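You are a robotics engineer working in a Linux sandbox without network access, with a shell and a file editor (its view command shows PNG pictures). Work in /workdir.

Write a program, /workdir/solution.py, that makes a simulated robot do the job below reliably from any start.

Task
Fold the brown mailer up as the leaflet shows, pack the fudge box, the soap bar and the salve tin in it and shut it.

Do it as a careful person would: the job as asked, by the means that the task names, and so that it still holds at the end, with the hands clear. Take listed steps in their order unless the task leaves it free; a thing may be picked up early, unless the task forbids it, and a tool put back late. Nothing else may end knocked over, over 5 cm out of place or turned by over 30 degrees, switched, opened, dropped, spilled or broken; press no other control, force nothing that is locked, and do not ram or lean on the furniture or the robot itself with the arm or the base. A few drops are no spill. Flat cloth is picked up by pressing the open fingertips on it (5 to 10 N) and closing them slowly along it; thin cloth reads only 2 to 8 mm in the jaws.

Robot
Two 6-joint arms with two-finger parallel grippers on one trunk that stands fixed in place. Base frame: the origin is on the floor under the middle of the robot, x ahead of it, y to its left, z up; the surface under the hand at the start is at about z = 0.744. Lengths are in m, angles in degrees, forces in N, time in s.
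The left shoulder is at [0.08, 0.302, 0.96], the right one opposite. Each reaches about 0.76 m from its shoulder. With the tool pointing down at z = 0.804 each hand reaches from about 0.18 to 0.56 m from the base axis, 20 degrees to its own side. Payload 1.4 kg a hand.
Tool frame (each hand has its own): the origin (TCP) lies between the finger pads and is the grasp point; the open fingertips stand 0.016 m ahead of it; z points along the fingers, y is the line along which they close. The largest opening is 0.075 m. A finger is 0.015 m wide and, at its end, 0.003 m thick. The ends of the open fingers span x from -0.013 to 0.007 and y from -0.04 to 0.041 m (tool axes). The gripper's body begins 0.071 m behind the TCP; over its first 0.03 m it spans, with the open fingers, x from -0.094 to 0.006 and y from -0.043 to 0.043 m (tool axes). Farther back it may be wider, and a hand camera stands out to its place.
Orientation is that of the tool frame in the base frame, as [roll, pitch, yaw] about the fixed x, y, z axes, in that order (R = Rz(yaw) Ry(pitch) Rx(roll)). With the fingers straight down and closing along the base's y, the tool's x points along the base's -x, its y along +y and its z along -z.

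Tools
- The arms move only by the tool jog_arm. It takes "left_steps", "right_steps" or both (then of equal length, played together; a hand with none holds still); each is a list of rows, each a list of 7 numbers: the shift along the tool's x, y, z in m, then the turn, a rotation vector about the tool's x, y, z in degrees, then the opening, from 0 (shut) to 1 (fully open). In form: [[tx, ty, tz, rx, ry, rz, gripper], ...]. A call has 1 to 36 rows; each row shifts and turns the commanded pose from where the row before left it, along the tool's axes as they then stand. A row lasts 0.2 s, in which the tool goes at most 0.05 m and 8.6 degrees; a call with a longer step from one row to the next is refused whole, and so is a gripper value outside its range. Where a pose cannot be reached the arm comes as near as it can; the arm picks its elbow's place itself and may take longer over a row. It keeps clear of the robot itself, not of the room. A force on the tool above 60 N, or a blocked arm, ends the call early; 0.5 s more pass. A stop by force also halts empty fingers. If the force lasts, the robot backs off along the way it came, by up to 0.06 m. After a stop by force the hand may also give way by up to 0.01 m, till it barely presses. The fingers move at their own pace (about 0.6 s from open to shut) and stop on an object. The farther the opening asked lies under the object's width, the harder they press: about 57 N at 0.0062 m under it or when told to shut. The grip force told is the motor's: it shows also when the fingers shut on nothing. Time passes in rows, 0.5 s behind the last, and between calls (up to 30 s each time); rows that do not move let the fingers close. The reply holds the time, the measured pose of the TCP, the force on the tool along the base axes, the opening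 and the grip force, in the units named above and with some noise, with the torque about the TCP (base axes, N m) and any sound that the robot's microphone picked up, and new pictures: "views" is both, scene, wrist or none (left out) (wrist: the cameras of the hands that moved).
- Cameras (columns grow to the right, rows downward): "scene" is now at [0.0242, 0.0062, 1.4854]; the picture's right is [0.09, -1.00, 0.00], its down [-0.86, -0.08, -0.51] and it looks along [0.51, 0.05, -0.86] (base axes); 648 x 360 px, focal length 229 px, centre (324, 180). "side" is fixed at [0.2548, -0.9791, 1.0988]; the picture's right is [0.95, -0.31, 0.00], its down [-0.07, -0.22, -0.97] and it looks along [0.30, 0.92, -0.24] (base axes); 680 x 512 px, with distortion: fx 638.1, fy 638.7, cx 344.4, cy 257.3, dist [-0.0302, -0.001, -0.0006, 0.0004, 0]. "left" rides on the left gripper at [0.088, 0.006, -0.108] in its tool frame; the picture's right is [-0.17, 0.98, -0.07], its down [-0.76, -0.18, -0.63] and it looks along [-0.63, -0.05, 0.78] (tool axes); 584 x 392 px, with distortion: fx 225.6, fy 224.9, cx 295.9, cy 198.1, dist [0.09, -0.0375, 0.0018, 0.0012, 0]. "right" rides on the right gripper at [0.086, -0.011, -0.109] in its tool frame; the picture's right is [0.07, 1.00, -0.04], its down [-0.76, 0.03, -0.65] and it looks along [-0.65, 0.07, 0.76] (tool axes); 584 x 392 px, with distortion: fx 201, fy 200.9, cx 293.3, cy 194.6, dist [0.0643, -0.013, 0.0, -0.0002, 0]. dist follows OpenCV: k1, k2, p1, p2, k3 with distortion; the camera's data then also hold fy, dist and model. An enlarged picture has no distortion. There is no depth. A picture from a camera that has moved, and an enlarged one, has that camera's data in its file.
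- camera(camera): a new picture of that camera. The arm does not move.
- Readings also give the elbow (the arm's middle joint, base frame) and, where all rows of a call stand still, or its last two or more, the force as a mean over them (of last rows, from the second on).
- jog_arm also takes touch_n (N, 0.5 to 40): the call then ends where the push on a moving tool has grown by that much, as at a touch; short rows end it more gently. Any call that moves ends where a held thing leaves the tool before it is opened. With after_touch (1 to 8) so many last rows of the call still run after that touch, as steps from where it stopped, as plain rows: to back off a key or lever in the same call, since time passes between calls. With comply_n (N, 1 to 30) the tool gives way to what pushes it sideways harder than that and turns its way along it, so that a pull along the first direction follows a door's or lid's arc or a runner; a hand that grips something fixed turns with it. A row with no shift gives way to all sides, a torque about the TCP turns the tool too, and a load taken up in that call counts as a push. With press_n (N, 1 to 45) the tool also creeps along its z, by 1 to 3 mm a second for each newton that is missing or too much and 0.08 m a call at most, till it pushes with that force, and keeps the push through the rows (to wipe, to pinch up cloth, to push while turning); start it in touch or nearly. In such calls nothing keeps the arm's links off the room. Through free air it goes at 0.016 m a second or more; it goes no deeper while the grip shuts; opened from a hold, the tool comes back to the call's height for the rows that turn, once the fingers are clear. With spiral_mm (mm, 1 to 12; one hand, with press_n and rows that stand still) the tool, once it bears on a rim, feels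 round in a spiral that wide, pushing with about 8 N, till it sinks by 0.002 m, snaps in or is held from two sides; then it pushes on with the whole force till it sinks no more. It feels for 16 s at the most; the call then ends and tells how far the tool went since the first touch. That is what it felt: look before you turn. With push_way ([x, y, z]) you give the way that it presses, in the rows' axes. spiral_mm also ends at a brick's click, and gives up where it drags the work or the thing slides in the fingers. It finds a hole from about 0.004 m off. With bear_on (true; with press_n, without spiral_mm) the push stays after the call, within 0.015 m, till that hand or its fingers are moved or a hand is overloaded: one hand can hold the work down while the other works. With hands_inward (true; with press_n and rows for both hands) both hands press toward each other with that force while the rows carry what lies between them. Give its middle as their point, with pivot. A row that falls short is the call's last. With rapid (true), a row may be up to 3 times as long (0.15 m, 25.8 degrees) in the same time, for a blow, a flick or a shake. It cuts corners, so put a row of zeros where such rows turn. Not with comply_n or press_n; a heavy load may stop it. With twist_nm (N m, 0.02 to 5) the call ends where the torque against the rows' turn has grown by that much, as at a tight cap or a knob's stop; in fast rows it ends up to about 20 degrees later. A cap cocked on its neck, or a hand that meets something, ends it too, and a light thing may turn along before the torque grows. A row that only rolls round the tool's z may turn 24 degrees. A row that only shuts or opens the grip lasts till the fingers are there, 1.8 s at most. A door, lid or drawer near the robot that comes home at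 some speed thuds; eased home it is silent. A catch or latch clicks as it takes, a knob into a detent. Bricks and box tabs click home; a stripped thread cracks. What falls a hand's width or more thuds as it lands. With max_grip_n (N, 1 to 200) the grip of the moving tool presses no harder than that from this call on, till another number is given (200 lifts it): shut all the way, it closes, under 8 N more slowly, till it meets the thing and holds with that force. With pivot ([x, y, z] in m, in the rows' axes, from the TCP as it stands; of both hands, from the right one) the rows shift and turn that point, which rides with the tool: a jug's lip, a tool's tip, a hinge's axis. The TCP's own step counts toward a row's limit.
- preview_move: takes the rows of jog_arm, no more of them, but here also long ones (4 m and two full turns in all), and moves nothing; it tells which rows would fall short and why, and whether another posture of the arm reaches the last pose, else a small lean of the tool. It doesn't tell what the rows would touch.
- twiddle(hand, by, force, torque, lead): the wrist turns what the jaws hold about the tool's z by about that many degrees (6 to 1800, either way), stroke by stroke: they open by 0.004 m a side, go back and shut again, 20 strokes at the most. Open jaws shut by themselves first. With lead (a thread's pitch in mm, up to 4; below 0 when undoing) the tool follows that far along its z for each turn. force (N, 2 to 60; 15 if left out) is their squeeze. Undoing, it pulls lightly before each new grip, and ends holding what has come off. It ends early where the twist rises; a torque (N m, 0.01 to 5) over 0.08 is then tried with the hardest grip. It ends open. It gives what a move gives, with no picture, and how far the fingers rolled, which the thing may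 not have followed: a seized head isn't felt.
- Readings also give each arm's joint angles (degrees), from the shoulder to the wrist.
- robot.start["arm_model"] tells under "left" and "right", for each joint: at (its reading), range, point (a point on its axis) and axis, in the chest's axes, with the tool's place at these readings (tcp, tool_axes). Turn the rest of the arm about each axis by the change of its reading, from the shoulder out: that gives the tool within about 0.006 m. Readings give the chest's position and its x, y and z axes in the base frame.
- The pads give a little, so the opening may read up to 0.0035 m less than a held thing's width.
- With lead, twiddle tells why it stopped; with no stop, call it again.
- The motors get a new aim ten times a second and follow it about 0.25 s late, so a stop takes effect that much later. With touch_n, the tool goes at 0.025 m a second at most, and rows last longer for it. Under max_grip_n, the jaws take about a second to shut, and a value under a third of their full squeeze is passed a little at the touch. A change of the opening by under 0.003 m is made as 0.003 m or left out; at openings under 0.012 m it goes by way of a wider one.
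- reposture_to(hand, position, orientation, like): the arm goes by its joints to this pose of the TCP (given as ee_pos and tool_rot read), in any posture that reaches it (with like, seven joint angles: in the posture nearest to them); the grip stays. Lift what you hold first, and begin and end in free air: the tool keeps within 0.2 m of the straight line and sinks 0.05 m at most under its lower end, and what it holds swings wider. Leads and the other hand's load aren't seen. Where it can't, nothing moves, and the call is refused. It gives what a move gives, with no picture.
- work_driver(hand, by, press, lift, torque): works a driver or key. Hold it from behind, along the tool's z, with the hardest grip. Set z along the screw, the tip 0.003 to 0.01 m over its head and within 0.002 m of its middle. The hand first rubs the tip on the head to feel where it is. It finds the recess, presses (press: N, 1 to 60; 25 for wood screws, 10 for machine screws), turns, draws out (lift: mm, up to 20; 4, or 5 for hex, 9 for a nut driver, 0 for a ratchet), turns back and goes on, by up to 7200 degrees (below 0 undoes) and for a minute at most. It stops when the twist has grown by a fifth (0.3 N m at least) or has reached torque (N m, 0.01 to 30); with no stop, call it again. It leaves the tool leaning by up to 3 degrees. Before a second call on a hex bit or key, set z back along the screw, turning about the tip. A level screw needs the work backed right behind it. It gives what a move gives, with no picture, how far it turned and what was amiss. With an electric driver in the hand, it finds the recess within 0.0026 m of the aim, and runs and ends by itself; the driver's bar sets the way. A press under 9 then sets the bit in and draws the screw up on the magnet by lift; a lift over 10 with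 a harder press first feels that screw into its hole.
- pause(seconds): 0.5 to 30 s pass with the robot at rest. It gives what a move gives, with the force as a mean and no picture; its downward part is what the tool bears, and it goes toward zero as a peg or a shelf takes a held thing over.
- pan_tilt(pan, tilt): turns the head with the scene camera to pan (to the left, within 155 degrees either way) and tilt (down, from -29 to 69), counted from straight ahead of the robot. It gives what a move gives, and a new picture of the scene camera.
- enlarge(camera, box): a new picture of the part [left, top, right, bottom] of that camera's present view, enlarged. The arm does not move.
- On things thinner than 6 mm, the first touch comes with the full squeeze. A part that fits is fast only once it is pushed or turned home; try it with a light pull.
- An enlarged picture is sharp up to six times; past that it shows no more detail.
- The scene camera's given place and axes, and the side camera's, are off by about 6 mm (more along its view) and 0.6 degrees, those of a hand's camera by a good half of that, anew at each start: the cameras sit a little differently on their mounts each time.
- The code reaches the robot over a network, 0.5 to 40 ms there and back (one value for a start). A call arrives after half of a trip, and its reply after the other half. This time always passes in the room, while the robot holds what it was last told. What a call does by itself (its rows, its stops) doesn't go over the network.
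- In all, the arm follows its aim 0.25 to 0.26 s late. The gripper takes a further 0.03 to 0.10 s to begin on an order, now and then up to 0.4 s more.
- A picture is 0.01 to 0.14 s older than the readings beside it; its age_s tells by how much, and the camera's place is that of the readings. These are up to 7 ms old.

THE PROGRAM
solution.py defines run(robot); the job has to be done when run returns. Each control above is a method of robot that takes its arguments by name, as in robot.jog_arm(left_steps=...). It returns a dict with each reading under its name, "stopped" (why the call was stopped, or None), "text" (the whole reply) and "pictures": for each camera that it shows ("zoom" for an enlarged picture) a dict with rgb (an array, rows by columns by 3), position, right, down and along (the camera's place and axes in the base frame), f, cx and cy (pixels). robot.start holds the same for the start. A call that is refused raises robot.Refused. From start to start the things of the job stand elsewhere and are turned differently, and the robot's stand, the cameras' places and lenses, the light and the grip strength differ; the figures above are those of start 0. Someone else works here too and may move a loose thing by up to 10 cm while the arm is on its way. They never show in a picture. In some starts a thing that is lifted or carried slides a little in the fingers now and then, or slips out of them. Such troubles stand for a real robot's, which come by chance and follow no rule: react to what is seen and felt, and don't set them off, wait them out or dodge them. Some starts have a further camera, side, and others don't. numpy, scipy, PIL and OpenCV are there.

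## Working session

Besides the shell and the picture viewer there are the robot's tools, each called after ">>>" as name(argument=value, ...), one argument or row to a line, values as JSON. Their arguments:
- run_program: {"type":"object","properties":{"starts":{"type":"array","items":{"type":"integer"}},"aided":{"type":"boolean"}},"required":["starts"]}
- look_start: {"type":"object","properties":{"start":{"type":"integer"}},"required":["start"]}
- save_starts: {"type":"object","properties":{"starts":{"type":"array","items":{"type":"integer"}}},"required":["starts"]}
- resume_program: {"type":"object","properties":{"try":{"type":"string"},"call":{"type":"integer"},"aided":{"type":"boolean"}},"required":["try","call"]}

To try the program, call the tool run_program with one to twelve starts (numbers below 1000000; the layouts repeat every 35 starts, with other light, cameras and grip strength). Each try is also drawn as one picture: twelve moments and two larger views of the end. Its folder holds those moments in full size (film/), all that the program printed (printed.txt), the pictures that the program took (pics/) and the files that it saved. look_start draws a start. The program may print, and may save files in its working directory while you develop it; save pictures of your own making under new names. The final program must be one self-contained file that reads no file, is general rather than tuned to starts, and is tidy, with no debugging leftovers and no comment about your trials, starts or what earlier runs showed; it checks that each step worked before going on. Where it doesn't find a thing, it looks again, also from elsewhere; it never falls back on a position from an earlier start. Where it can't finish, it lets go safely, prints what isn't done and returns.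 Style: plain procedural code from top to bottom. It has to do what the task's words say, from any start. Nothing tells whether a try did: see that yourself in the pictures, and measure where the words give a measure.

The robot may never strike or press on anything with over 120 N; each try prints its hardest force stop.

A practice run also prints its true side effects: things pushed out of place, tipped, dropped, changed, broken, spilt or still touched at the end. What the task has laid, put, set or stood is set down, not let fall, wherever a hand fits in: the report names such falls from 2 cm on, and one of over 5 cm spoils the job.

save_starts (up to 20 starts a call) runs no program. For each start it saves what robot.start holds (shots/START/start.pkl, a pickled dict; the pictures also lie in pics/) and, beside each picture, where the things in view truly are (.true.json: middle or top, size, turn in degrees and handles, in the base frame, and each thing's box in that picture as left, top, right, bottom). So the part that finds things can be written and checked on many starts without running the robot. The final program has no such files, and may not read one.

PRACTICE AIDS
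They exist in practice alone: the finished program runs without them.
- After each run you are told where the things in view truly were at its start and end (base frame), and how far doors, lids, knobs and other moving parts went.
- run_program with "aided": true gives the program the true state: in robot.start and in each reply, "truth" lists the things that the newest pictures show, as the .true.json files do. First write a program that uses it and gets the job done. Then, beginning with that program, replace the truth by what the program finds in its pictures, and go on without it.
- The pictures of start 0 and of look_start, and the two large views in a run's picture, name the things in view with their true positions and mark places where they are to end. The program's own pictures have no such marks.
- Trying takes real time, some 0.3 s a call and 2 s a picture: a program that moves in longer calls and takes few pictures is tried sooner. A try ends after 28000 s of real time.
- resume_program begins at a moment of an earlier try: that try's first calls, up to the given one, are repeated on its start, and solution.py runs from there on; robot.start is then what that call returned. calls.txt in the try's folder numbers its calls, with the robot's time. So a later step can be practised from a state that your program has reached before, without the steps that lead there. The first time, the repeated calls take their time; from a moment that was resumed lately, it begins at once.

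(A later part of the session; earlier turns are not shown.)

```bash
cd /workdir && cat src/g_pack.py src/h_lid.py src/i_run.py
```

```text
# ---------------------------------------------------------------- packing

SIDE_IN_BOX = {'fudge box': -1, 'soap bar': 1, 'salve tin': 0}


def look_inside():
    """See which of the goods are in the box, and between which corners, in mm, each of them lies."""
    observe({})
    picture, camera = close_up(on(0, 0, 30), 0.11)
    x, y = np.meshgrid(np.arange(-92, 93), np.arange(-58, 59))
    points = carry(state['mailer'], np.stack([x, y, 0 * x + 23], -1) / 1000)
    rgb = cv2.blur(colours_at(picture, pixels(picture, camera, points)), (3, 3))
    card = np.median(colours_at(picture, pixels(picture, camera, [[on(a, 57, 52) for a in range(-70, 71)]]))[0], 0)
    hue, green, light = np.moveaxis(tints(rgb, card) - tints(card, card), 2, 0)
    state['packed'], free = {}, light > -0.9
    for name, mask in (('soap bar', (green > 0.15) & (hue < 0.2)), ('salve tin', (hue > 0.33) & (light > 0)),
                       ('fudge box', (hue < -0.11) & (light > -0.3))):
        mask = cv2.morphologyEx(cv2.morphologyEx(np.uint8(mask & free), cv2.MORPH_CLOSE, disc(4)), cv2.MORPH_OPEN, disc(4)) > 0
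        if mask.sum() > 400:
            state['packed'][name], free = np.percentile(np.c_[x[mask], y[mask]], (0.1, 99.9), 0), free & ~mask


def berth(name):
    """Where an item lies in the box, in mm from the middle: the tin between the others, and all clear of the wings."""
    fudge, soap, tin = (1000 * state['goods'][kind]['size'][1] for kind in GOODS)
    half, packed = min(79.5, (fudge + soap + tin + 22) / 2), state['packed']
    if name == 'salve tin':
        return np.clip((packed['fudge box'][1, 0] + packed['soap bar'][0, 0]) / 2, -20, 20) if len(packed) == 2 else 0
    return fudge / 2 - half if name == 'fudge box' else half - soap / 2


def inside_box(name, inward=0, up=0):
    """The tool pose that brings an item to the box's floor. The hand leans off the near wall, so one edge lands first."""
    s = SIDE_IN_BOX[name]
    x = berth(name) - s * inward
    level = grip_pose(state['mailer'] @ pose(mm(x, 1, 3) + TALL * Z, turn(Z, 90)), PACKING_PITCH[0])
    return raised(about(on(x - 500 * s * state['goods'][name]['size'][1], 0, 3), way(0, -1, 0), 16 * s) @ level, up)


def put_in(name):
    """Bring an item into the box, unless it isn't gripped or slips out on the way."""
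    taken = pick_up(name, PACKING_PITCH)
    if taken is None:
        return
    hand = taken[0]
    if fly(hand, aside(hand, inside_box(name, 14, 35))):
        observe({})
        over = pose(way(0, -0.02, 0)) @ inside_box(name, 14, 78)
        way_down = [inside_box(name, *at) for at in ((14, 76), (14, 72), (14, 68), (12, 50), (8, 34), (3, 28))]
        if move({hand: [stop(T) for T in [aside(hand, over), over] + way_down]}, wait=0.4):
            look(hand)
            aim = pose(0.7 * lag(hand) * (1, 1, 0))
            set_down(hand, aim @ inside_box(name), 12, 1000 * GOODS[name]['give'] + 4 + 3 * abs(SIDE_IN_BOX[name]))
            where(hand)
            move({hand: [stop(aim @ T) for T in way_down[:1:-1] + [over]]})
            stand_by(hand)
            return
    open_and_rise(hand, 50)
    stand_by(hand)


def outer_edge(hand):
    """How far the goods reach toward the wall on a hand's side, in mm."""
    return max((ACROSS[hand] * corners[:, 0]).max() for corners in state['packed'].values())


def draw_in(hand):
    """Shut fingertips go down by the wall on the hand's side, and draw the goods clear of where the wing comes down."""
    s = ACROSS[hand]
    R = turn(way(0, -s, 0), 19) @ leaning(0, PACKING_PITCH[0], (0, -1))

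    def at(x, z, newtons=0.0, y=7):
        return stop(tool_at(on(s * x, y, z), R), force=-newtons * Z)

    def reached():
        return 1000 * s * carry(inverse(state['mailer']), felt(hand))[0]

    way_in = [at(70, 85, y=-13), at(70, 85), at(72, 65)]
    travel({hand: way_in[0]['pose']}, gap=0)
    move({hand: way_in + [at(83, 44), at(87, 34), at(87, 26), at(87, 23, 1), at(87, 23, 2)]}, speed=0.1, wait=0.4)
    goal = min(79, reached() + 76 - outer_edge(hand))
    where(hand)
    for x in range(81, 53, -3):
        move({hand: [at(x, 23, 2)]}, speed=0.03)
        where(hand)
        if reached() < goal:
            break
    move({hand: [at(goal, 23, 2), at(goal, 23), at(goal, 40)] + way_in[::-1]}, speed=0.1)
    stand_by(hand)


def pack_goods():
    look_inside()
    for name in GOODS:
        for _ in range(7):
            if name in state['packed']:
                break
            if astray(box_place()) > 2:
                hold_front('right')
                release('right')
            find_item(name)
            if choose_grip(name, state['goods'][name]['pose'], PACKING_PITCH) is None:
                put_aside(name)
            else:
                put_in(name)
                look_inside(); inbox()
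        require(name in state['packed'], f'the {name} cannot be packed')
    for hand in HANDS * 3:
        if outer_edge(hand) > 79:
            draw_in(hand)
            look_inside(); inbox()


# ---------------------------------------------------------------- shutting

def fold_wing(hand, top=158):
    """One finger brings the wing round, the other backs the lid, and they squeeze the crease till it stays."""
    s, name, R = ACROSS[hand], hand + ' wing', from_side(hand, 0, 60, 0)

    def at(angle, load=1.0, clear=0):
        load = load * min(1, angle / 18)
        folds = {'lid': state['folds']['lid'] + 12 * load * max(0, cos(angle)), name: angle}
        poses = panel_poses(state['mailer'], {**state['folds'], **folds})
        point = carry(poses[name], mm(s * 126, 182, -clear))
        gap = 1000 * carry(inverse(poses['lid']), point)[2] + np.interp(angle, (0, 60, 100, 130), (0, 20, 14, 0))
        force = 3.1 * load * (poses[name][:3, 2] - way(0, 1, 0) * max(0, -cos(angle)))
        part = pad(R, way(0, -1, 0), max(gap, 0) + np.interp(angle, (10, 110), (8, 0)))
        return dict(stop(tool_at(point, R, part), max(gap, 0), force, part), folds=folds)

    outside = pose(way(s * 0.045, 0, 0.015))
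    travel({hand: outside @ at(0, 0, 25)['pose']}, gap=0)
    work(hand, [at(0, 0, 25)] + [at(a) for a in np.linspace(0, 60, 11)]); look(hand)
    work(hand, [at(a) for a in np.linspace(66, 108, 8)]); look(hand)
    work(hand, [at(a) for a in np.linspace(114, top, 8)], wait=4); look(hand)
    work(hand, [at(a, np.interp(a, (90, top), (0, 0.6))) for a in np.linspace(top - 10, 55, 9)]
         + [stop(outside @ at(55, 0)['pose'])])


def fold_wings():
    for hand in ('right', 'left'):
        name = hand + ' wing'
        for _ in range(3):
            if state['folds'][name] < 84:
                hold_front(OTHER[hand])
                fold_wing(hand)
                stand_by(hand)
                observe({name: 93})
                release(OTHER[hand])
        require(state['folds'][name] > 80, f'the {name} does not stay folded')


def tuck_stop(hand, lid, tuck, load=1.0, clear=0):
    """The stop at which shut fingers, on the tuck flap's edge or face, hold the lid and the flap at their angles."""
    s, folds = ACROSS[hand], {'lid': lid, 'tuck': tuck}
    poses = panel_poses(state['mailer'], {**state['folds'], **folds})
    R = leaning(0, np.interp(lid + tuck, (100, 170), (84, 50)), (s, 0))
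    up = 20 if lid + tuck < 96 else 0
    part = pad(R, -Z, np.interp(lid + tuck, (110, 170), (4, 0)) + 0.3 * up) - mm(0, 0, up)
    point = carry(poses['tuck'], mm(0, 276.7 + up, 0)) + mm(0, 0, clear)
    levers = [np.cross(way(1, 0, 0), point - carry(poses[name], PANELS[name]['crease'])) for name in folds]
    moments = (0.2 * np.clip(lid / 18, 0, 1), 0.23 * np.clip((tuck - state['folds']['tuck']) / 18, 0, 1))
    force = load * np.linalg.lstsq(levers, moments, rcond=None)[0]
    return dict(stop(tool_at(point, R, part), 0, force, part), folds=folds)


def bend_tuck(hand):
    """Level fingers press on the edge of the upright tuck flap, which bends it and leaves the lid standing."""
    lid, tuck = state['folds']['lid'], state['folds']['tuck']
    travel({hand: tuck_stop(hand, lid, tuck, 0, 35)['pose']}, floor=150, gap=0)
    work(hand, [tuck_stop(hand, lid, tuck, 0, c) for c in (15, 7, 2)]
         + [tuck_stop(hand, np.interp(a, (60, 110), (lid, 8)), a, 0.8) for a in np.arange(tuck, 113, 4)], wait=2)
    look2(hand)
    work(hand, [tuck_stop(hand, a / 20, a, (a - 50) / 120) for a in range(100, 49, -10)] + [tuck_stop(hand, 0, 50, 0, 35)])


def cage_stop(hand, lid, tuck, wider=0.0):
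    """The stop at which one fingertip on the tuck flap and one behind the lid hold both at their angles."""
    s, folds = ACROSS[hand], {'lid': lid, 'tuck': tuck}
    poses = panel_poses(state['mailer'], {**state['folds'], **folds})
    R = leaning(-s * 40, np.clip(lid + tuck / 2 - 88, 0, 30), (s, 0))
    point = carry(poses['tuck'], mm(-s * 40, 274, 0))
    gap = 1000 * carry(inverse(poses['lid']), point)[2] / abs(R[:, 1] @ poses['lid'][:3, 2]) + wider
    on_tuck = 3.8 * min(1, (tuck - state['folds']['tuck']) / 45)
    on_lid = max(0, np.interp(lid, (50, 66), (2.1, 3.3)) * min(1, (lid - state['folds']['lid']) / 20) - on_tuck * (0.42 + 1.35 * cos(tuck)))
    part = pad(R, way(0, -1, 0), gap) + mm(6, 0, 0)
    force = on_tuck * poses['tuck'][:3, 2] + on_lid * poses['lid'][:3, 2]
    return dict(stop(tool_at(point, R, part), gap, force, part), folds=folds)


def tuck_in(hand):
    lid, tuck = state['folds']['lid'], state['folds']['tuck']
    first = cage_stop(hand, lid, tuck, 14)
    travel({hand: raised(first['pose'], 35)}, floor=150, gap=first['gap'])
    work(hand, [dict(first, pose=raised(first['pose'], 8))]
         + [cage_stop(hand, lid + u * (50 - lid), tuck + 8, 14 - 10 * u) for u in np.linspace(0, 1, 12)], wait=0.4)
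    steer(hand, [cage_stop(hand, 50, a) for a in (*np.linspace(tuck + 12, 117, 12), *[117] * 3)]
          + [cage_stop(hand, a, 115) for a in range(52, 69, 2)], 3)
    look2(hand)
    last = state[hand]['aim']
    R = last['pose'][:3, :3]
    spot = carry(inverse(panel_poses(state['mailer'], {**state['folds'], 'lid': 68})['lid']) @ last['pose'],
                 pad(R, way(0, 1, 0), last['gap']) + mm(6, 0, 0))

    def pressing(angle, gap, newtons):
        P = panel_poses(state['mailer'], {**state['folds'], 'lid': angle})['lid']
        R = leaning(-ACROSS[hand] * 40, np.interp(angle, (68, 88), (30, 0)), (ACROSS[hand], 0))
        part = pad(R, way(0, 1, 0), gap) + mm(6, 0, 0)
        return dict(stop(tool_at(carry(P, spot), R, part), gap, newtons * P[:3, 2], part), folds={'lid': angle, 'tuck': 100})

    work(hand, [pressing(68, g, 3) for g in (48, 54, 60)])
    work(hand, [pressing(a, 60, 3) for a in range(70, 91, 2)] + [pressing(90, 60, f) for f in (6, 9, 12)], wait=5)
    look2(hand)
    work(hand, [pressing(90, 60, 2), pressing(85, 60, 0), pressing(60, 60, 0)], wait=2)


def press_lid(hand):
    """Shut fingertips press a lid home whose tuck flap is already inside."""
    def at(angle):
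        return tool_at(carry(panel_poses(state['mailer'], {**state['folds'], 'lid': angle})['lid'], mm(0, 215, 0)),
                       leaning(-ACROSS[hand] * 20, 0, (0, -1)))

    press_on(hand, at(state['folds']['lid']), 4, floor=45)
    move({hand: [stop(at(90), force=-4 * Z), stop(at(90), force=-12 * Z)]}, speed=0.03, wait=5)
    let_go(hand)


def see_lid(hand):
    """See how far the lid is shut. From above that can't be told, so a hand's camera looks from the side."""
    travel({hand: tool_at(on(ACROSS[hand] * 120, -45, 220), from_side(hand, 22, 30, 0))}, gap=75)
    move({hand: [state[hand]['aim']]}, wait=0.2)
    (picture, camera), shut = hand_camera(hand), {'lid': 90, 'tuck': 88}
    state['folds'].update(lid=20, tuck=60)
    state['folds'] = fit_mailer(picture, camera, shut, {'x', 'y', 'yaw', *JOINTS} - set(shut))[1]
    seam = [[on(ACROSS[hand] * x, y, 68) for x in range(30, 94)] for y in range(-45, -25)]
    light = np.median(colours_at(picture, pixels(picture, camera, seam))[..., 0], 0)
    gape = (light < 0.6 * np.percentile(light, 75)).sum()    # mm of dark wedge along a lid that stands ajar
    state['folds']['lid'] = min(state['folds']['lid'], 91 - 0.55 * gape)
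    print('side view',F('lid'),F('tuck')); pickle.dump((hand_camera(hand),{k:v for k,v in state.items() if k not in('robot','inside','room','scene')}),open(f"H_{DEV['n']}.pkl",'wb')); some('lid','tuck')
    park()


def shut_lid():
    for attempt in range(4):
        if state['folds']['lid'] > 20:
            see_lid('right')
        if state['folds']['lid'] > 86:
            return
        require(attempt < 3, 'the lid does not stay shut')
        if state['folds']['lid'] > 62:
            press_lid('right')
        else:
            press_on('left', tool_at(on(-95, 0, 68.5), leaning(33, 5, (0, -1))), 28, floor=45)
            for _ in range(3):
                if state['folds']['tuck'] < 52 and state['folds']['lid'] < 20:
                    bend_tuck('right')
                    stand_by('right')
                    observe({'tuck': 65})
            require(state['folds']['tuck'] > 45, 'the tuck flap does not stay bent')
            state['folds']['tuck'] = min(state['folds']['tuck'], 75)    # free, a crease springs back at least so far
            tuck_in('right')
            let_go(*HANDS)
        observe({'lid': 90, 'tuck': 88})


# ---------------------------------------------------------------- the job

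def get_ready():
    park()
    survey()
    for hand in HANDS:
        calibrate(hand)
    chart_table()


def retreat():
    """After trouble, the hands stop pressing, put back what they carry, let go and leave the work."""
    for hand in HANDS:
        settle(hand)
    if state['carrying']:
        hand, grip = state['carrying']
        T = state[hand]['aim']['pose'].copy()
        T[2, 3] = state['table'] + 0.1
        if move({hand: [stop(T), stop(aside(hand, T))]}) and fly(hand, raised(grip, 40)):
            set_down(hand, grip)
        state['carrying'] = None
    for hand in HANDS:
        set_gap(hand, max(26, 1000 * opening(hand)), max_grip_n=200)
        if np.linalg.norm(carry(tool_pose(hand), TIP) - on(0, 30, 60)) < 0.27:
            let_go(hand)
    park()


STEPS = (
    (get_ready, 'finding the flat mailer'),
    (clear_table, 'making room for it'),
    (lay_square, 'laying it square'),
    (fold_front_wall, 'raising the front wall'),
    (fold_back_wall, 'raising the back wall'),
    (fold_ears, 'folding the ears in'),
    (fold_sides, 'rolling the side walls over them'),
    (pack_goods, 'packing the goods'),
    (fold_wings, "folding the lid's wings"),
    (shut_lid, 'shutting the lid'),
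)


def run(robot):
    take_over(robot)
    done, setbacks = 0, 0
    while done < len(STEPS) and setbacks < 3:
        try:
            if setbacks and done > 2:
                observe(dict(state['folds']))
            STEPS[done][0]()
            done, setbacks = done + 1, 0
        except Exception as trouble:
            print(f'Trouble in {STEPS[done][1]}: {trouble}')
            setbacks += 1
            try:
                retreat()
            except Exception as trouble:
                print(f'Trouble in drawing back: {trouble}')
    if done < len(STEPS):
        print('Not done: ' + ', '.join(words for _, words in STEPS[done:]) + '.')
```

```bash
cd /workdir && cat src/e_walls.py
```

```text
# ---------------------------------------------------------------- folding

CREASE = 1.15   # the moment that folds a crease, N m for each metre of it


def way(x, y, z):
    """A direction in the mailer's frame, as one in the room."""
    return state['mailer'][:3, :3] @ (x, y, z)


def leaning(across, along, camera):
    """Tool axes: the fingers point down, but by so many degrees toward the mailer's x and y."""
    return axes(way(sin(across), cos(across) * sin(along), -cos(across) * cos(along)), x=way(*camera, 0))


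def crease_frame(name, along):
    """A frame on a crease of the floor: x points along the flat flap, away from the floor, and z up."""
    panel = PANELS[name]
    return state['mailer'] @ pose(panel['crease'] + np.abs(panel['axis']) * along / 1000, axes(Z, y=-panel['axis']))


def polar(radius, angle, behind=0.0):
    """In a crease's frame, the point so far out on a flap that is folded by the angle, and so far behind it."""
    return np.array([radius * cos(angle) + behind * sin(angle), 0, radius * sin(angle) - behind * cos(angle)])


def backed(T, far):
    """A tool pose, drawn back along the fingers by so many mm."""
    return T @ pose(mm(0, 0, -far))


def press_on(hand, T, newtons, gap=0, floor=85):
    """Hold the mailer down with the fingertips. Far from the shoulder they lean out, so that the elbow stays bent."""
    tip = carry(T, TIP)
    for _ in range(12):
        if true_angles(hand, T)[2] < 42:
            T = about(tip, np.cross(tip - (0.06, 0.3 * SIDE[hand], 0), Z), 1) @ T
    travel({hand: backed(T, floor / -T[2, 2])}, floor=floor, gap=gap)
    move({hand: [stop(backed(T, 12)), stop(backed(T, 3)), stop(T), stop(T, force=4 * T[:3, 2]),
                 stop(T, force=3 * T[:3, 2] - 4 * Z), stop(T, force=-newtons * Z)]}, speed=0.15)


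def let_go(*hands):
    """Hands stop pressing, draw back till they are higher than the walls, and stand by."""
    paths = {}
    for hand in hands:
        aim, back = state[hand]['aim'], backed(state[hand]['aim']['pose'], 90)
        low = max(0, 85 - 1000 * (carry(back, TIP)[2] - state['table']))
        paths[hand] = [dict(aim, force=0.15 * aim['force']), stop(aim['pose']), stop(back), stop(raised(back, low))]
    move(paths, speed=0.15)
    stand_by(*hands)


def work(hand, path, **options):
    """One hand goes through its stops while the other, which holds the mailer, braces as far as its friction allows."""
    hold = state[OTHER[hand]]['aim']
    pushes = np.array([s['force'] for s in path]) * (1, 1, 0)
    shares = np.minimum(0.75, 0.28 * abs(hold['force'][2]) / (np.linalg.norm(pushes, axis=1, keepdims=True) + 0.01))
    return move({hand: path, OTHER[hand]: [dict(hold, force=hold['force'] * Z - push) for push in shares * pushes]}, **options)


def felt(hand):
    """Where the working part of a hand is, with the links bent by the force that it exerts."""
    aim, q = state[hand]['aim'], true_angles(hand, tool_pose(hand))
    frames = links(hand, q)
    bent = FLEX * np.degrees(torques(hand, frames, carry(frames[-1], aim['part']), aim['force']) / STIFFNESS)
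    return carry(state[hand]['base'] @ links(hand, q - bent)[-1], aim['part'])


def lag(hand):
    """The way from where the working part of a hand is to where it should be."""
    return carry(state[hand]['aim']['pose'], state[hand]['aim']['part']) - felt(hand)


def steer(hand, path, size):
    """Work along a path a few stops at a time, and each time push by as much more as the hand lags."""
    extra = np.zeros(3)
    for i in range(0, len(path), size):
        work(hand, [dict(s, force=s['force'] + extra) for s in path[i:i + size]])
        extra = np.clip(extra + 110 * lag(hand), -4, 4)


def pad(R, toward, gap):
    """The end of the pad of that finger which lies toward a direction."""
    return TIP + mm(0, np.sign(R[:, 1] @ toward) * gap / 2, 0)


def pushed_to(hand, frame):
    """The angle of a flap that the hand is pushing, and how many mm from its crease."""
    x, _, z = carry(inverse(frame), felt(hand))
    return np.degrees(np.arctan2(z, x)), 1000 * np.hypot(x, z)


def lift_flap(hand, flap, top, tool):
    """Start a flat flap's fold: a fingertip is pushed against its cut edge and takes it along by friction."""
    frame, length = flap['frame'], flap['reach'](0)
    need = 1000 * flap['moment'] / length

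    def touch(place, force=(0, 0, 0), angle=0):
        R = tool(angle)
        part = pad(R, frame[:3, 0], 75)
        return stop(tool_at(carry(frame, mm(*place)), R, part), 75, frame[:3, :3] @ force, part)

    def arc(angle, along, across, tilt):
        return touch(polar(length, angle, 1.5), polar(-along, min(angle, 1.2 * top + 5), -across), tilt)

    above = touch((length + 16, 0, 50))
    travel({hand: above['pose']}, floor=50, gap=75)
    for push in 2.5 + need * np.array([2, 2.6, 3.2, 2.3]):
        move({hand: [above] + [touch((length + 16, 0, z)) for z in (12, 5, 1, -3, -6)]}, speed=0.1)
        work(hand, [touch((length + 16 - 6 * f, 0, -1.5), (-f, 0, -4)) for f in (1, 2)]
             + [touch((length, 0, -1.5), (-f, 0, -5)) for f in np.linspace(3, push, 5)]
             + [arc(a, push, need * a / 9, a) for a in (0, 5)])
        aim, reached, radius = 5, 0, pushed_to(hand, frame)[1]
        while reached < top - 5 and aim < top + 35 and radius > length - 15:
            steps = np.arange(min(1.2 * (top - reached), 9 if reached else 99), 0, -7)[::-1]
            work(hand, [arc(aim + a, push, need, reached + 0.7 * a) for a in steps], wait=0.6)
            aim, (reached, radius) = aim + steps[-1], pushed_to(hand, frame)
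            where(hand, f'{aim:.0f} {reached:.0f}')
        if reached < top + 30:
            work(hand, [arc(aim - u * (aim - 0.6 * reached), push * (1 - u), need * (1 - u), top) for u in (0.25, 0.5, 0.75, 1)]
                 + [touch(polar(length, 0.6 * reached, 1.5) + (15, 0, 0), angle=top)])
            return True
        work(hand, [stop(raised(tool_pose(hand), 40))])
    return False


def push_flap(flap, angle, load=1.0, clear=0.0):
    """The stop at which shut fingers, reaching behind a flap's edge, hold it folded by the angle."""
    frame, depth, R = flap['frame'], flap['depth'], flap['tool'](angle)
    tilt = np.degrees(np.arctan2(-R[:, 2] @ frame[:3, 0], -R[2, 2]))
    up = depth if angle + tilt < 98 else 0
    part = pad(R, -frame[:3, 0], 4 + 0.3 * up) - mm(0, 0, up)
    radius = flap['reach'](angle) - depth + up
    need = load * 1000 * flap['moment'] / radius
    slant = max(85 - angle - tilt, np.interp(angle, (95, 120, 145, 165), (0, 22, 22, 3)))
    return dict(stop(tool_at(carry(frame, mm(*polar(radius, angle, 1.5) + clear * X)), R, part), 0,
                frame[:3, :3] @ polar(-need * sin(slant) / cos(slant), angle, -need), part), folds={flap['name']: angle})


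def scoop_flap(hand, flap, top, now=12):
    """Shut fingers go down beside a flap that stands off the table, get under its edge and push it over."""
    low = max(np.degrees((flap['depth'] + 1.5) / flap['reach'](0)), now - 15, 3)
    beside = push_flap(flap, low, 0, 21)
    move({hand: [stop(raised(beside['pose'], 38))]})
    set_gap(hand, 0)
    move({hand: [stop(raised(beside['pose'], 8)), beside, beside, push_flap(flap, low, 0)]})
    work(hand, [push_flap(flap, a, np.clip((a - now + 12) / 30, 0, 1)) for a in np.arange(top, low, -6)[::-1]])


def crush_wall(hand, wall, top):
    """Press a wall down to an angle and keep it there a while, so that it springs back no farther than upright."""
    load, kept = 2.4, 0
    work(hand, [push_flap(wall, a, np.interp(a, (134, 150), (1.1, load))) for a in np.linspace(136, top, 6)])
    for _ in range(20):
        short = top - pushed_to(hand, wall['frame'])[0]
        load, kept = np.clip(load + np.clip(0.15 * short, -1, 0.6), 1.5, 8.5), kept + (short < 2.5)
        if kept <= 5:
            work(hand, [push_flap(wall, top, load)], wait=0.4)
    some('front','back','lid','tuck')
    work(hand, [push_flap({**wall, 'reach': lambda a: wall['reach'](top)}, a, np.interp(a, (90, 135, 160), (0, 0.6, 2)))
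                for a in range(top - 5, 62, -5)])


def fold_front_wall():
    for _ in range(5):
        now = state['folds']['front wall']
        if now > 84:
            return
        wall = {'name': 'front wall', 'frame': crease_frame('front wall', 20), 'moment': 0.25, 'depth': 14,
                'reach': lambda a: 64.6, 'tool': lambda a: leaning(0, np.interp(a, (90, 150), (30, 15)), (-1, 0))}
        press_on('left', tool_at(on(10, 30, 3), leaning(0, -45, (-1, 0))), 26)
        travel({'right': tool_at(on(20, -120, 70), wall['tool'](0))}, floor=60)
        if now > 11 or lift_flap('right', wall, 42, lambda a: leaning(0, np.clip(a, 6, 30), (-1, 0))):
            some('front wall')
            scoop_flap('right', wall, 130, max(now, 12))
            crush_wall('right', wall, 156)
        let_go(*HANDS)
        observe({'front wall': 93, 'left front ear': -40, 'right front ear': -40})
    require(False, 'the front wall does not stay up')


def raise_back_wall():
    """Flat fingers get under the tuck flap, bring the lid and the back wall up by it, and slide down to the wall."""
    frame = crease_frame('back wall', 0)
    x, _, z = 1000 * carry(inverse(frame) @ panel_poses(state['mailer'], state['folds'])['tuck'], mm(0, 296.7, 1.5))
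    edge, now = np.hypot(x, z), state['folds']['back wall']
    if sum(folds_of('back wall', 'lid', 'tuck').values()) > 30:
        track = [(1, 184), (4, 176), (9, 168), (20, 165), (90, 165), (110, 150)]
    else:
        track = [(1, edge - 8), (4, edge - 14), (9, edge - 24), (14, edge - 36), (20, edge - 43), (32, edge - 38),
                 (90, edge - 38), (110, 160)]
    track += [(122, 110), (133, 54)]
    wall = {'name': 'back wall', 'frame': frame, 'moment': 0.24, 'depth': 0, 'reach': lambda a: np.interp(a, *zip(*track)),
            'tool': lambda a: leaning(np.interp(a, (0, 40, 100, 135), (15, 35, 35, 8)),
                                      -np.interp(a, (1, 10, 30, 128, 150), (48, 58, 58, 22, 15)), (-1, 0))}
    angles = [a for a in (1, 4, 9, 14, *range(20, 99, 6), *range(103, 134, 3)) if a > now - 14]
    first = push_flap(wall, angles[0], 0, max(28, x + 20 - wall['reach'](angles[0])))
    travel({'left': pose(way(0, 0.002 * max(0, now - 10), 0.04)) @ first['pose']}, floor=45)
    set_gap('left', 0)
    work('left', [first, first] + [push_flap(wall, a, np.clip((a - now) / 40, 0, 1)) for a in angles])
    crush_wall('left', wall, 155)


def fold_back_wall():
    for _ in range(6):
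        if state['folds']['back wall'] > 84:
            return
        if astray(wall_place()) > 2.5:
            shift_mailer(wall_place())
        folds = state['folds']
        if 4 * folds['back wall'] + 3 * folds['lid'] + folds['tuck'] < 14:
            press_on('right', tool_at(on(10, 150, 3), leaning(5, 40, (-1, 0))), 26, floor=90)
            lift_flap('left', {'frame': crease_frame('tuck', 0), 'reach': lambda a: 58.1, 'moment': 0.25}, 42,
                      lambda a: leaning(0, -np.clip(a, 6, 30), (-1, 0)))
            lift_off(*HANDS)
            stand_by(*HANDS)
            observe({'tuck': 20})
        press_on('right', tool_at(on(209, -15, 3), leaning(4, 23, (-0.18, -1))), 30, gap=38, floor=90)
        raise_back_wall()
        let_go(*HANDS)
        observe({'back wall': 90, 'left back ear': -20, 'right back ear': -20, 'lid': -2})
    require(False, 'the back wall does not stay up')


def shift_mailer(goal):
    """Take the mailer by its front wall and slide it to a pose. The side that overhangs the table is tipped up."""
    grip = panel_poses(np.eye(4), state['folds'])['front wall'] @ tool_at(mm(25, -103, 1.5), axes(Y, x=-X))
    tipped = about(mm(236, 0, 0), Y, 4) @ grip
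    travel({'right': backed(state['mailer'] @ grip, 50)}, floor=90, gap=30)
    move({'right': [stop(state['mailer'] @ grip)]}, speed=0.1)
    set_gap('right', 0, max_grip_n=40)
    move({'right': [stop(between(state['mailer'], goal, u) @ tipped) for u in np.linspace(0, 1, 6)] + [stop(goal @ grip)]},
         speed=0.1, spin=30)
    set_gap('right', 30, max_grip_n=200)
    move({'right': [stop(backed(goal @ grip, 50))]}, speed=0.1)
    state['mailer'] = goal
    stand_by('right')
    observe(folds_of('ear'))


def behind(name, spot, angle, newtons, R, clear=0):
    """The stop at which shut fingertips, behind a spot of a flap, hold it folded by the angle."""
    P = panel_poses(state['mailer'], {**state['folds'], name: angle})[name]
    return dict(stop(tool_at(carry(P, mm(*spot, -3 - clear)), R), 0, newtons * P[:3, 2]), folds={name: angle})


def from_side(hand, forward, lean, roll):
    """Tool axes that lean out to the hand's side of the mailer, swung toward its front and rolled about the fingers."""
    out = way(ACROSS[hand] * cos(forward), -sin(forward), 0)
    z = -out * sin(lean) - Z * cos(lean)
    return turn(z, ACROSS[hand] * roll) @ axes(z, x=out)


def fold_ear(hand, end, top):
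    s, name = ACROSS[hand], f'{hand} {end} ear'
    spot, now = (s * 140, ALONG[end] * 74), state['folds'][name]
    now = now if now > 50 else -abs(now)
    stances = {'front': ((-20, 60, -3), (55, 46, 45), (64, 57, 3)), 'back': ((8, 16, 47), (55, 55, 52), (90, 87, 97))}[end]

    def at(angle, newtons=0.0, clear=0):
        return behind(name, spot, angle, newtons, from_side(hand, *[np.interp(angle, (-45, 45, 140), v) for v in stances]), clear)

    first, last = at(now, clear=27), at(55)
    outside = pose(way(s * 0.045, 0, 0.01))
    travel({hand: pose(way(s * 0.04, 0, 0.04)) @ first['pose']}, floor=65, gap=0)
    work(hand, [stop(pose(way(s * 0.02, 0, 0.01)) @ first['pose']), first]
         + [at(a, 1.7 * min(1, (a - now) / 40)) for a in np.linspace(now, top, 18)], wait=4)
    some(hand + ' ' + end, 't wall', 'k wall')
    work(hand, [at(a) for a in np.linspace(top - 10, 55, 7)]
         + [stop(outside @ last['pose']), stop(raised(outside @ last['pose'], 50))])
```

```bash
cd /workdir && cat > solution.py <<'EOF'
import numpy as np
def run(robot):
    r=robot.start; g=0.0495
    print([ (t['name'],t.get('size')) for t in r['truth'] if 'fudge' in t['name']] if 'truth' in r else None)
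    for k in range(6):
        g-=0.0032
        r=robot.jog_arm(left_steps=[[0,0,0,0,0,0,g/0.075]])
        print(f"ord {g*1000:.1f} t {r['t']:.1f} op {r['left_opening']*1000:.1f} F {r['left_grasp_force']}", [l for l in r['text'].splitlines() if l.startswith('heard')])
        r=robot.jog_arm(left_steps=[[0,0,0,0,0,0,g/0.075]])
        print(f"    t {r['t']:.1f} op {r['left_opening']*1000:.1f} F {r['left_grasp_force']}", [l for l in r['text'].splitlines() if l.startswith('heard')])
EOF
```

```text
(no output)
```

>>> resume_program(
  try="162_start195",
  call=74,
  aided=true,
)

```text
start 195: the program ran to its end; ended at 92 s after 12 calls; force stops 0; side effects: fudge broken; fudge is still touched; picture: runs/167_start195/film.png
truly, at the start (base frame, m): brown mailer middle [0.483, 0.014, 0.74], turned -59.0 degrees; fudge box middle [0.517, 0.261, 0.749], turned 97.0 degrees; brown mailer inside top [0.486, 0.016, 0.742], turned -59.0 degrees; soap bar middle [0.696, 0.271, 0.749], turned 2.0 degrees; salve tin middle [0.539, -0.289, 0.748], turned 110.0 degrees; brown mailer front wall middle [0.405, -0.033, 0.74], turned to 0.0 degrees (shut 90.0, open 0.0); brown mailer left front ear middle [0.343, 0.071, 0.74], turned to -0.0 degrees (shut 90.0, open 0.0); brown mailer right front ear middle [0.468, -0.136, 0.74], turned to -0.0 degrees (shut 90.0, open 0.0); brown mailer left outer wall middle [0.415, 0.126, 0.74], turned to -0.0 degrees (shut 90.0, open 0.0); brown mailer left wall top middle [0.396, 0.157, 0.74], turned to 0.0 degrees (shut 90.0, open 0.0); brown mailer right outer wall middle [0.551, -0.098, 0.74], turned to -0.0 degrees (shut 90.0, open 0.0); brown mailer left inner wall middle [0.378, 0.187, 0.74],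 turned to 0.0 degrees (shut 90.0, open 0.0); brown mailer right wall top middle [0.569, -0.129, 0.74], turned to 0.0 degrees (shut 90.0, open 0.0); brown mailer back wall middle [0.561, 0.062, 0.74], turned to -0.0 degrees (shut 90.0, open 0.0); brown mailer right inner wall middle [0.587, -0.159, 0.74], turned to 0.0 degrees (shut 90.0, open 0.0); brown mailer left back ear middle [0.497, 0.164, 0.74], turned to 0.0 degrees (shut 90.0, open 0.0)
truly, at the end (base frame, m): brown mailer middle [0.483, 0.014, 0.74], turned -59.0 degrees; fudge box middle [0.516, 0.261, 0.749], turned 97.0 degrees; brown mailer inside top [0.486, 0.016, 0.742], turned -59.0 degrees; soap bar middle [0.696, 0.271, 0.749], turned 2.0 degrees; salve tin middle [0.539, -0.289, 0.748], turned 110.0 degrees; brown mailer left lid wing middle [0.581, 0.203, 0.74], turned to 0.0 degrees (shut 90.0, open 0.0); brown mailer left back ear middle [0.497, 0.164, 0.74], turned to 0.0 degrees (shut 90.0, open 0.0); brown mailer left inner wall middle [0.378, 0.187, 0.74], turned to 0.0 degrees (shut 90.0, open 0.0); brown mailer left wall top middle [0.396, 0.157, 0.74], turned to 0.0 degrees (shut 90.0, open 0.0); brown mailer left outer wall middle [0.415, 0.126, 0.74], turned to -0.0 degrees (shut 90.0, open 0.0); brown mailer lid middle [0.638, 0.108, 0.74], turned to -0.0 degrees (shut 90.0, open 0.0); brown mailer back wall middle [0.561, 0.062, 0.74], turned to -0.0 degrees (shut 90.0, open 0.0); brown mailer tuck flap middle [0.712, 0.153, 0.74], turned to -0.0 degrees (shut 90.0, open 0.0); brown mailer left front ear middle [0.343, 0.071, 0.74], turned to -0.0 degrees (shut 90.0, open 0.0); brown mailer right lid wing middle [0.696, 0.013, 0.74], turned to 0.0 degrees (shut 90.0, open 0.0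); brown mailer front wall middle [0.405, -0.033, 0.74], turned to 0.0 degrees (shut 90.0, open 0.0)
truly, parts that move: brown mailer front wall turns from 90 (shut) to 0 (open) degrees: 0 at the start, 0 to 0 on the way, 0 at the end; brown mailer left front ear turns from 90 (shut) to 0 (open) degrees: -0 at the start, -0 to -0 on the way, -0 at the end; brown mailer right front ear turns from 90 (shut) to 0 (open) degrees: -0 at the start, -0 to -0 on the way, -0 at the end; brown mailer left outer wall turns from 90 (shut) to 0 (open) degrees: -0 at the start, -0 to -0 on the way, -0 at the end; brown mailer left wall top turns from 90 (shut) to 0 (open) degrees: 0 at the start, 0 to 0 on the way, 0 at the end; brown mailer right outer wall turns from 90 (shut) to 0 (open) degrees: -0 at the start, -0 to -0 on the way, -0 at the end; brown mailer left inner wall turns from 90 (shut) to 0 (open) degrees: 0 at the start, 0 to 0 on the way, 0 at the end; brown mailer right wall top turns from 90 (shut) to 0 (open) degrees: 0 at the start, 0 to 0 on the way, 0 at the end
[('fudge box', [0.085, 0.039, 0.021])]
ord 46.3 t 83.0 op 46.1 F 0.1 []
    t 83.7 op 46.1 F 0.0 []
ord 43.1 t 84.5 op 43.0 F 0.1 []
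    t 85.2 op 43.0 F 0.1 []
ord 39.9 t 86.5 op 40.0 F 0.0 []
    t 87.2 op 40.0 F 0.0 []
ord 36.7 t 88.4 op 37.7 F 8.2 []
    t 89.2 op 37.7 F 8.1 []
ord 33.5 t 89.9 op 34.4 F 10.7 ['heard: crack']
    t 90.6 op 34.4 F 10.7 []
ord 30.3 t 91.6 op 31.6 F 12.3 []
    t 92.3 op 31.6 F 12.9 []
```

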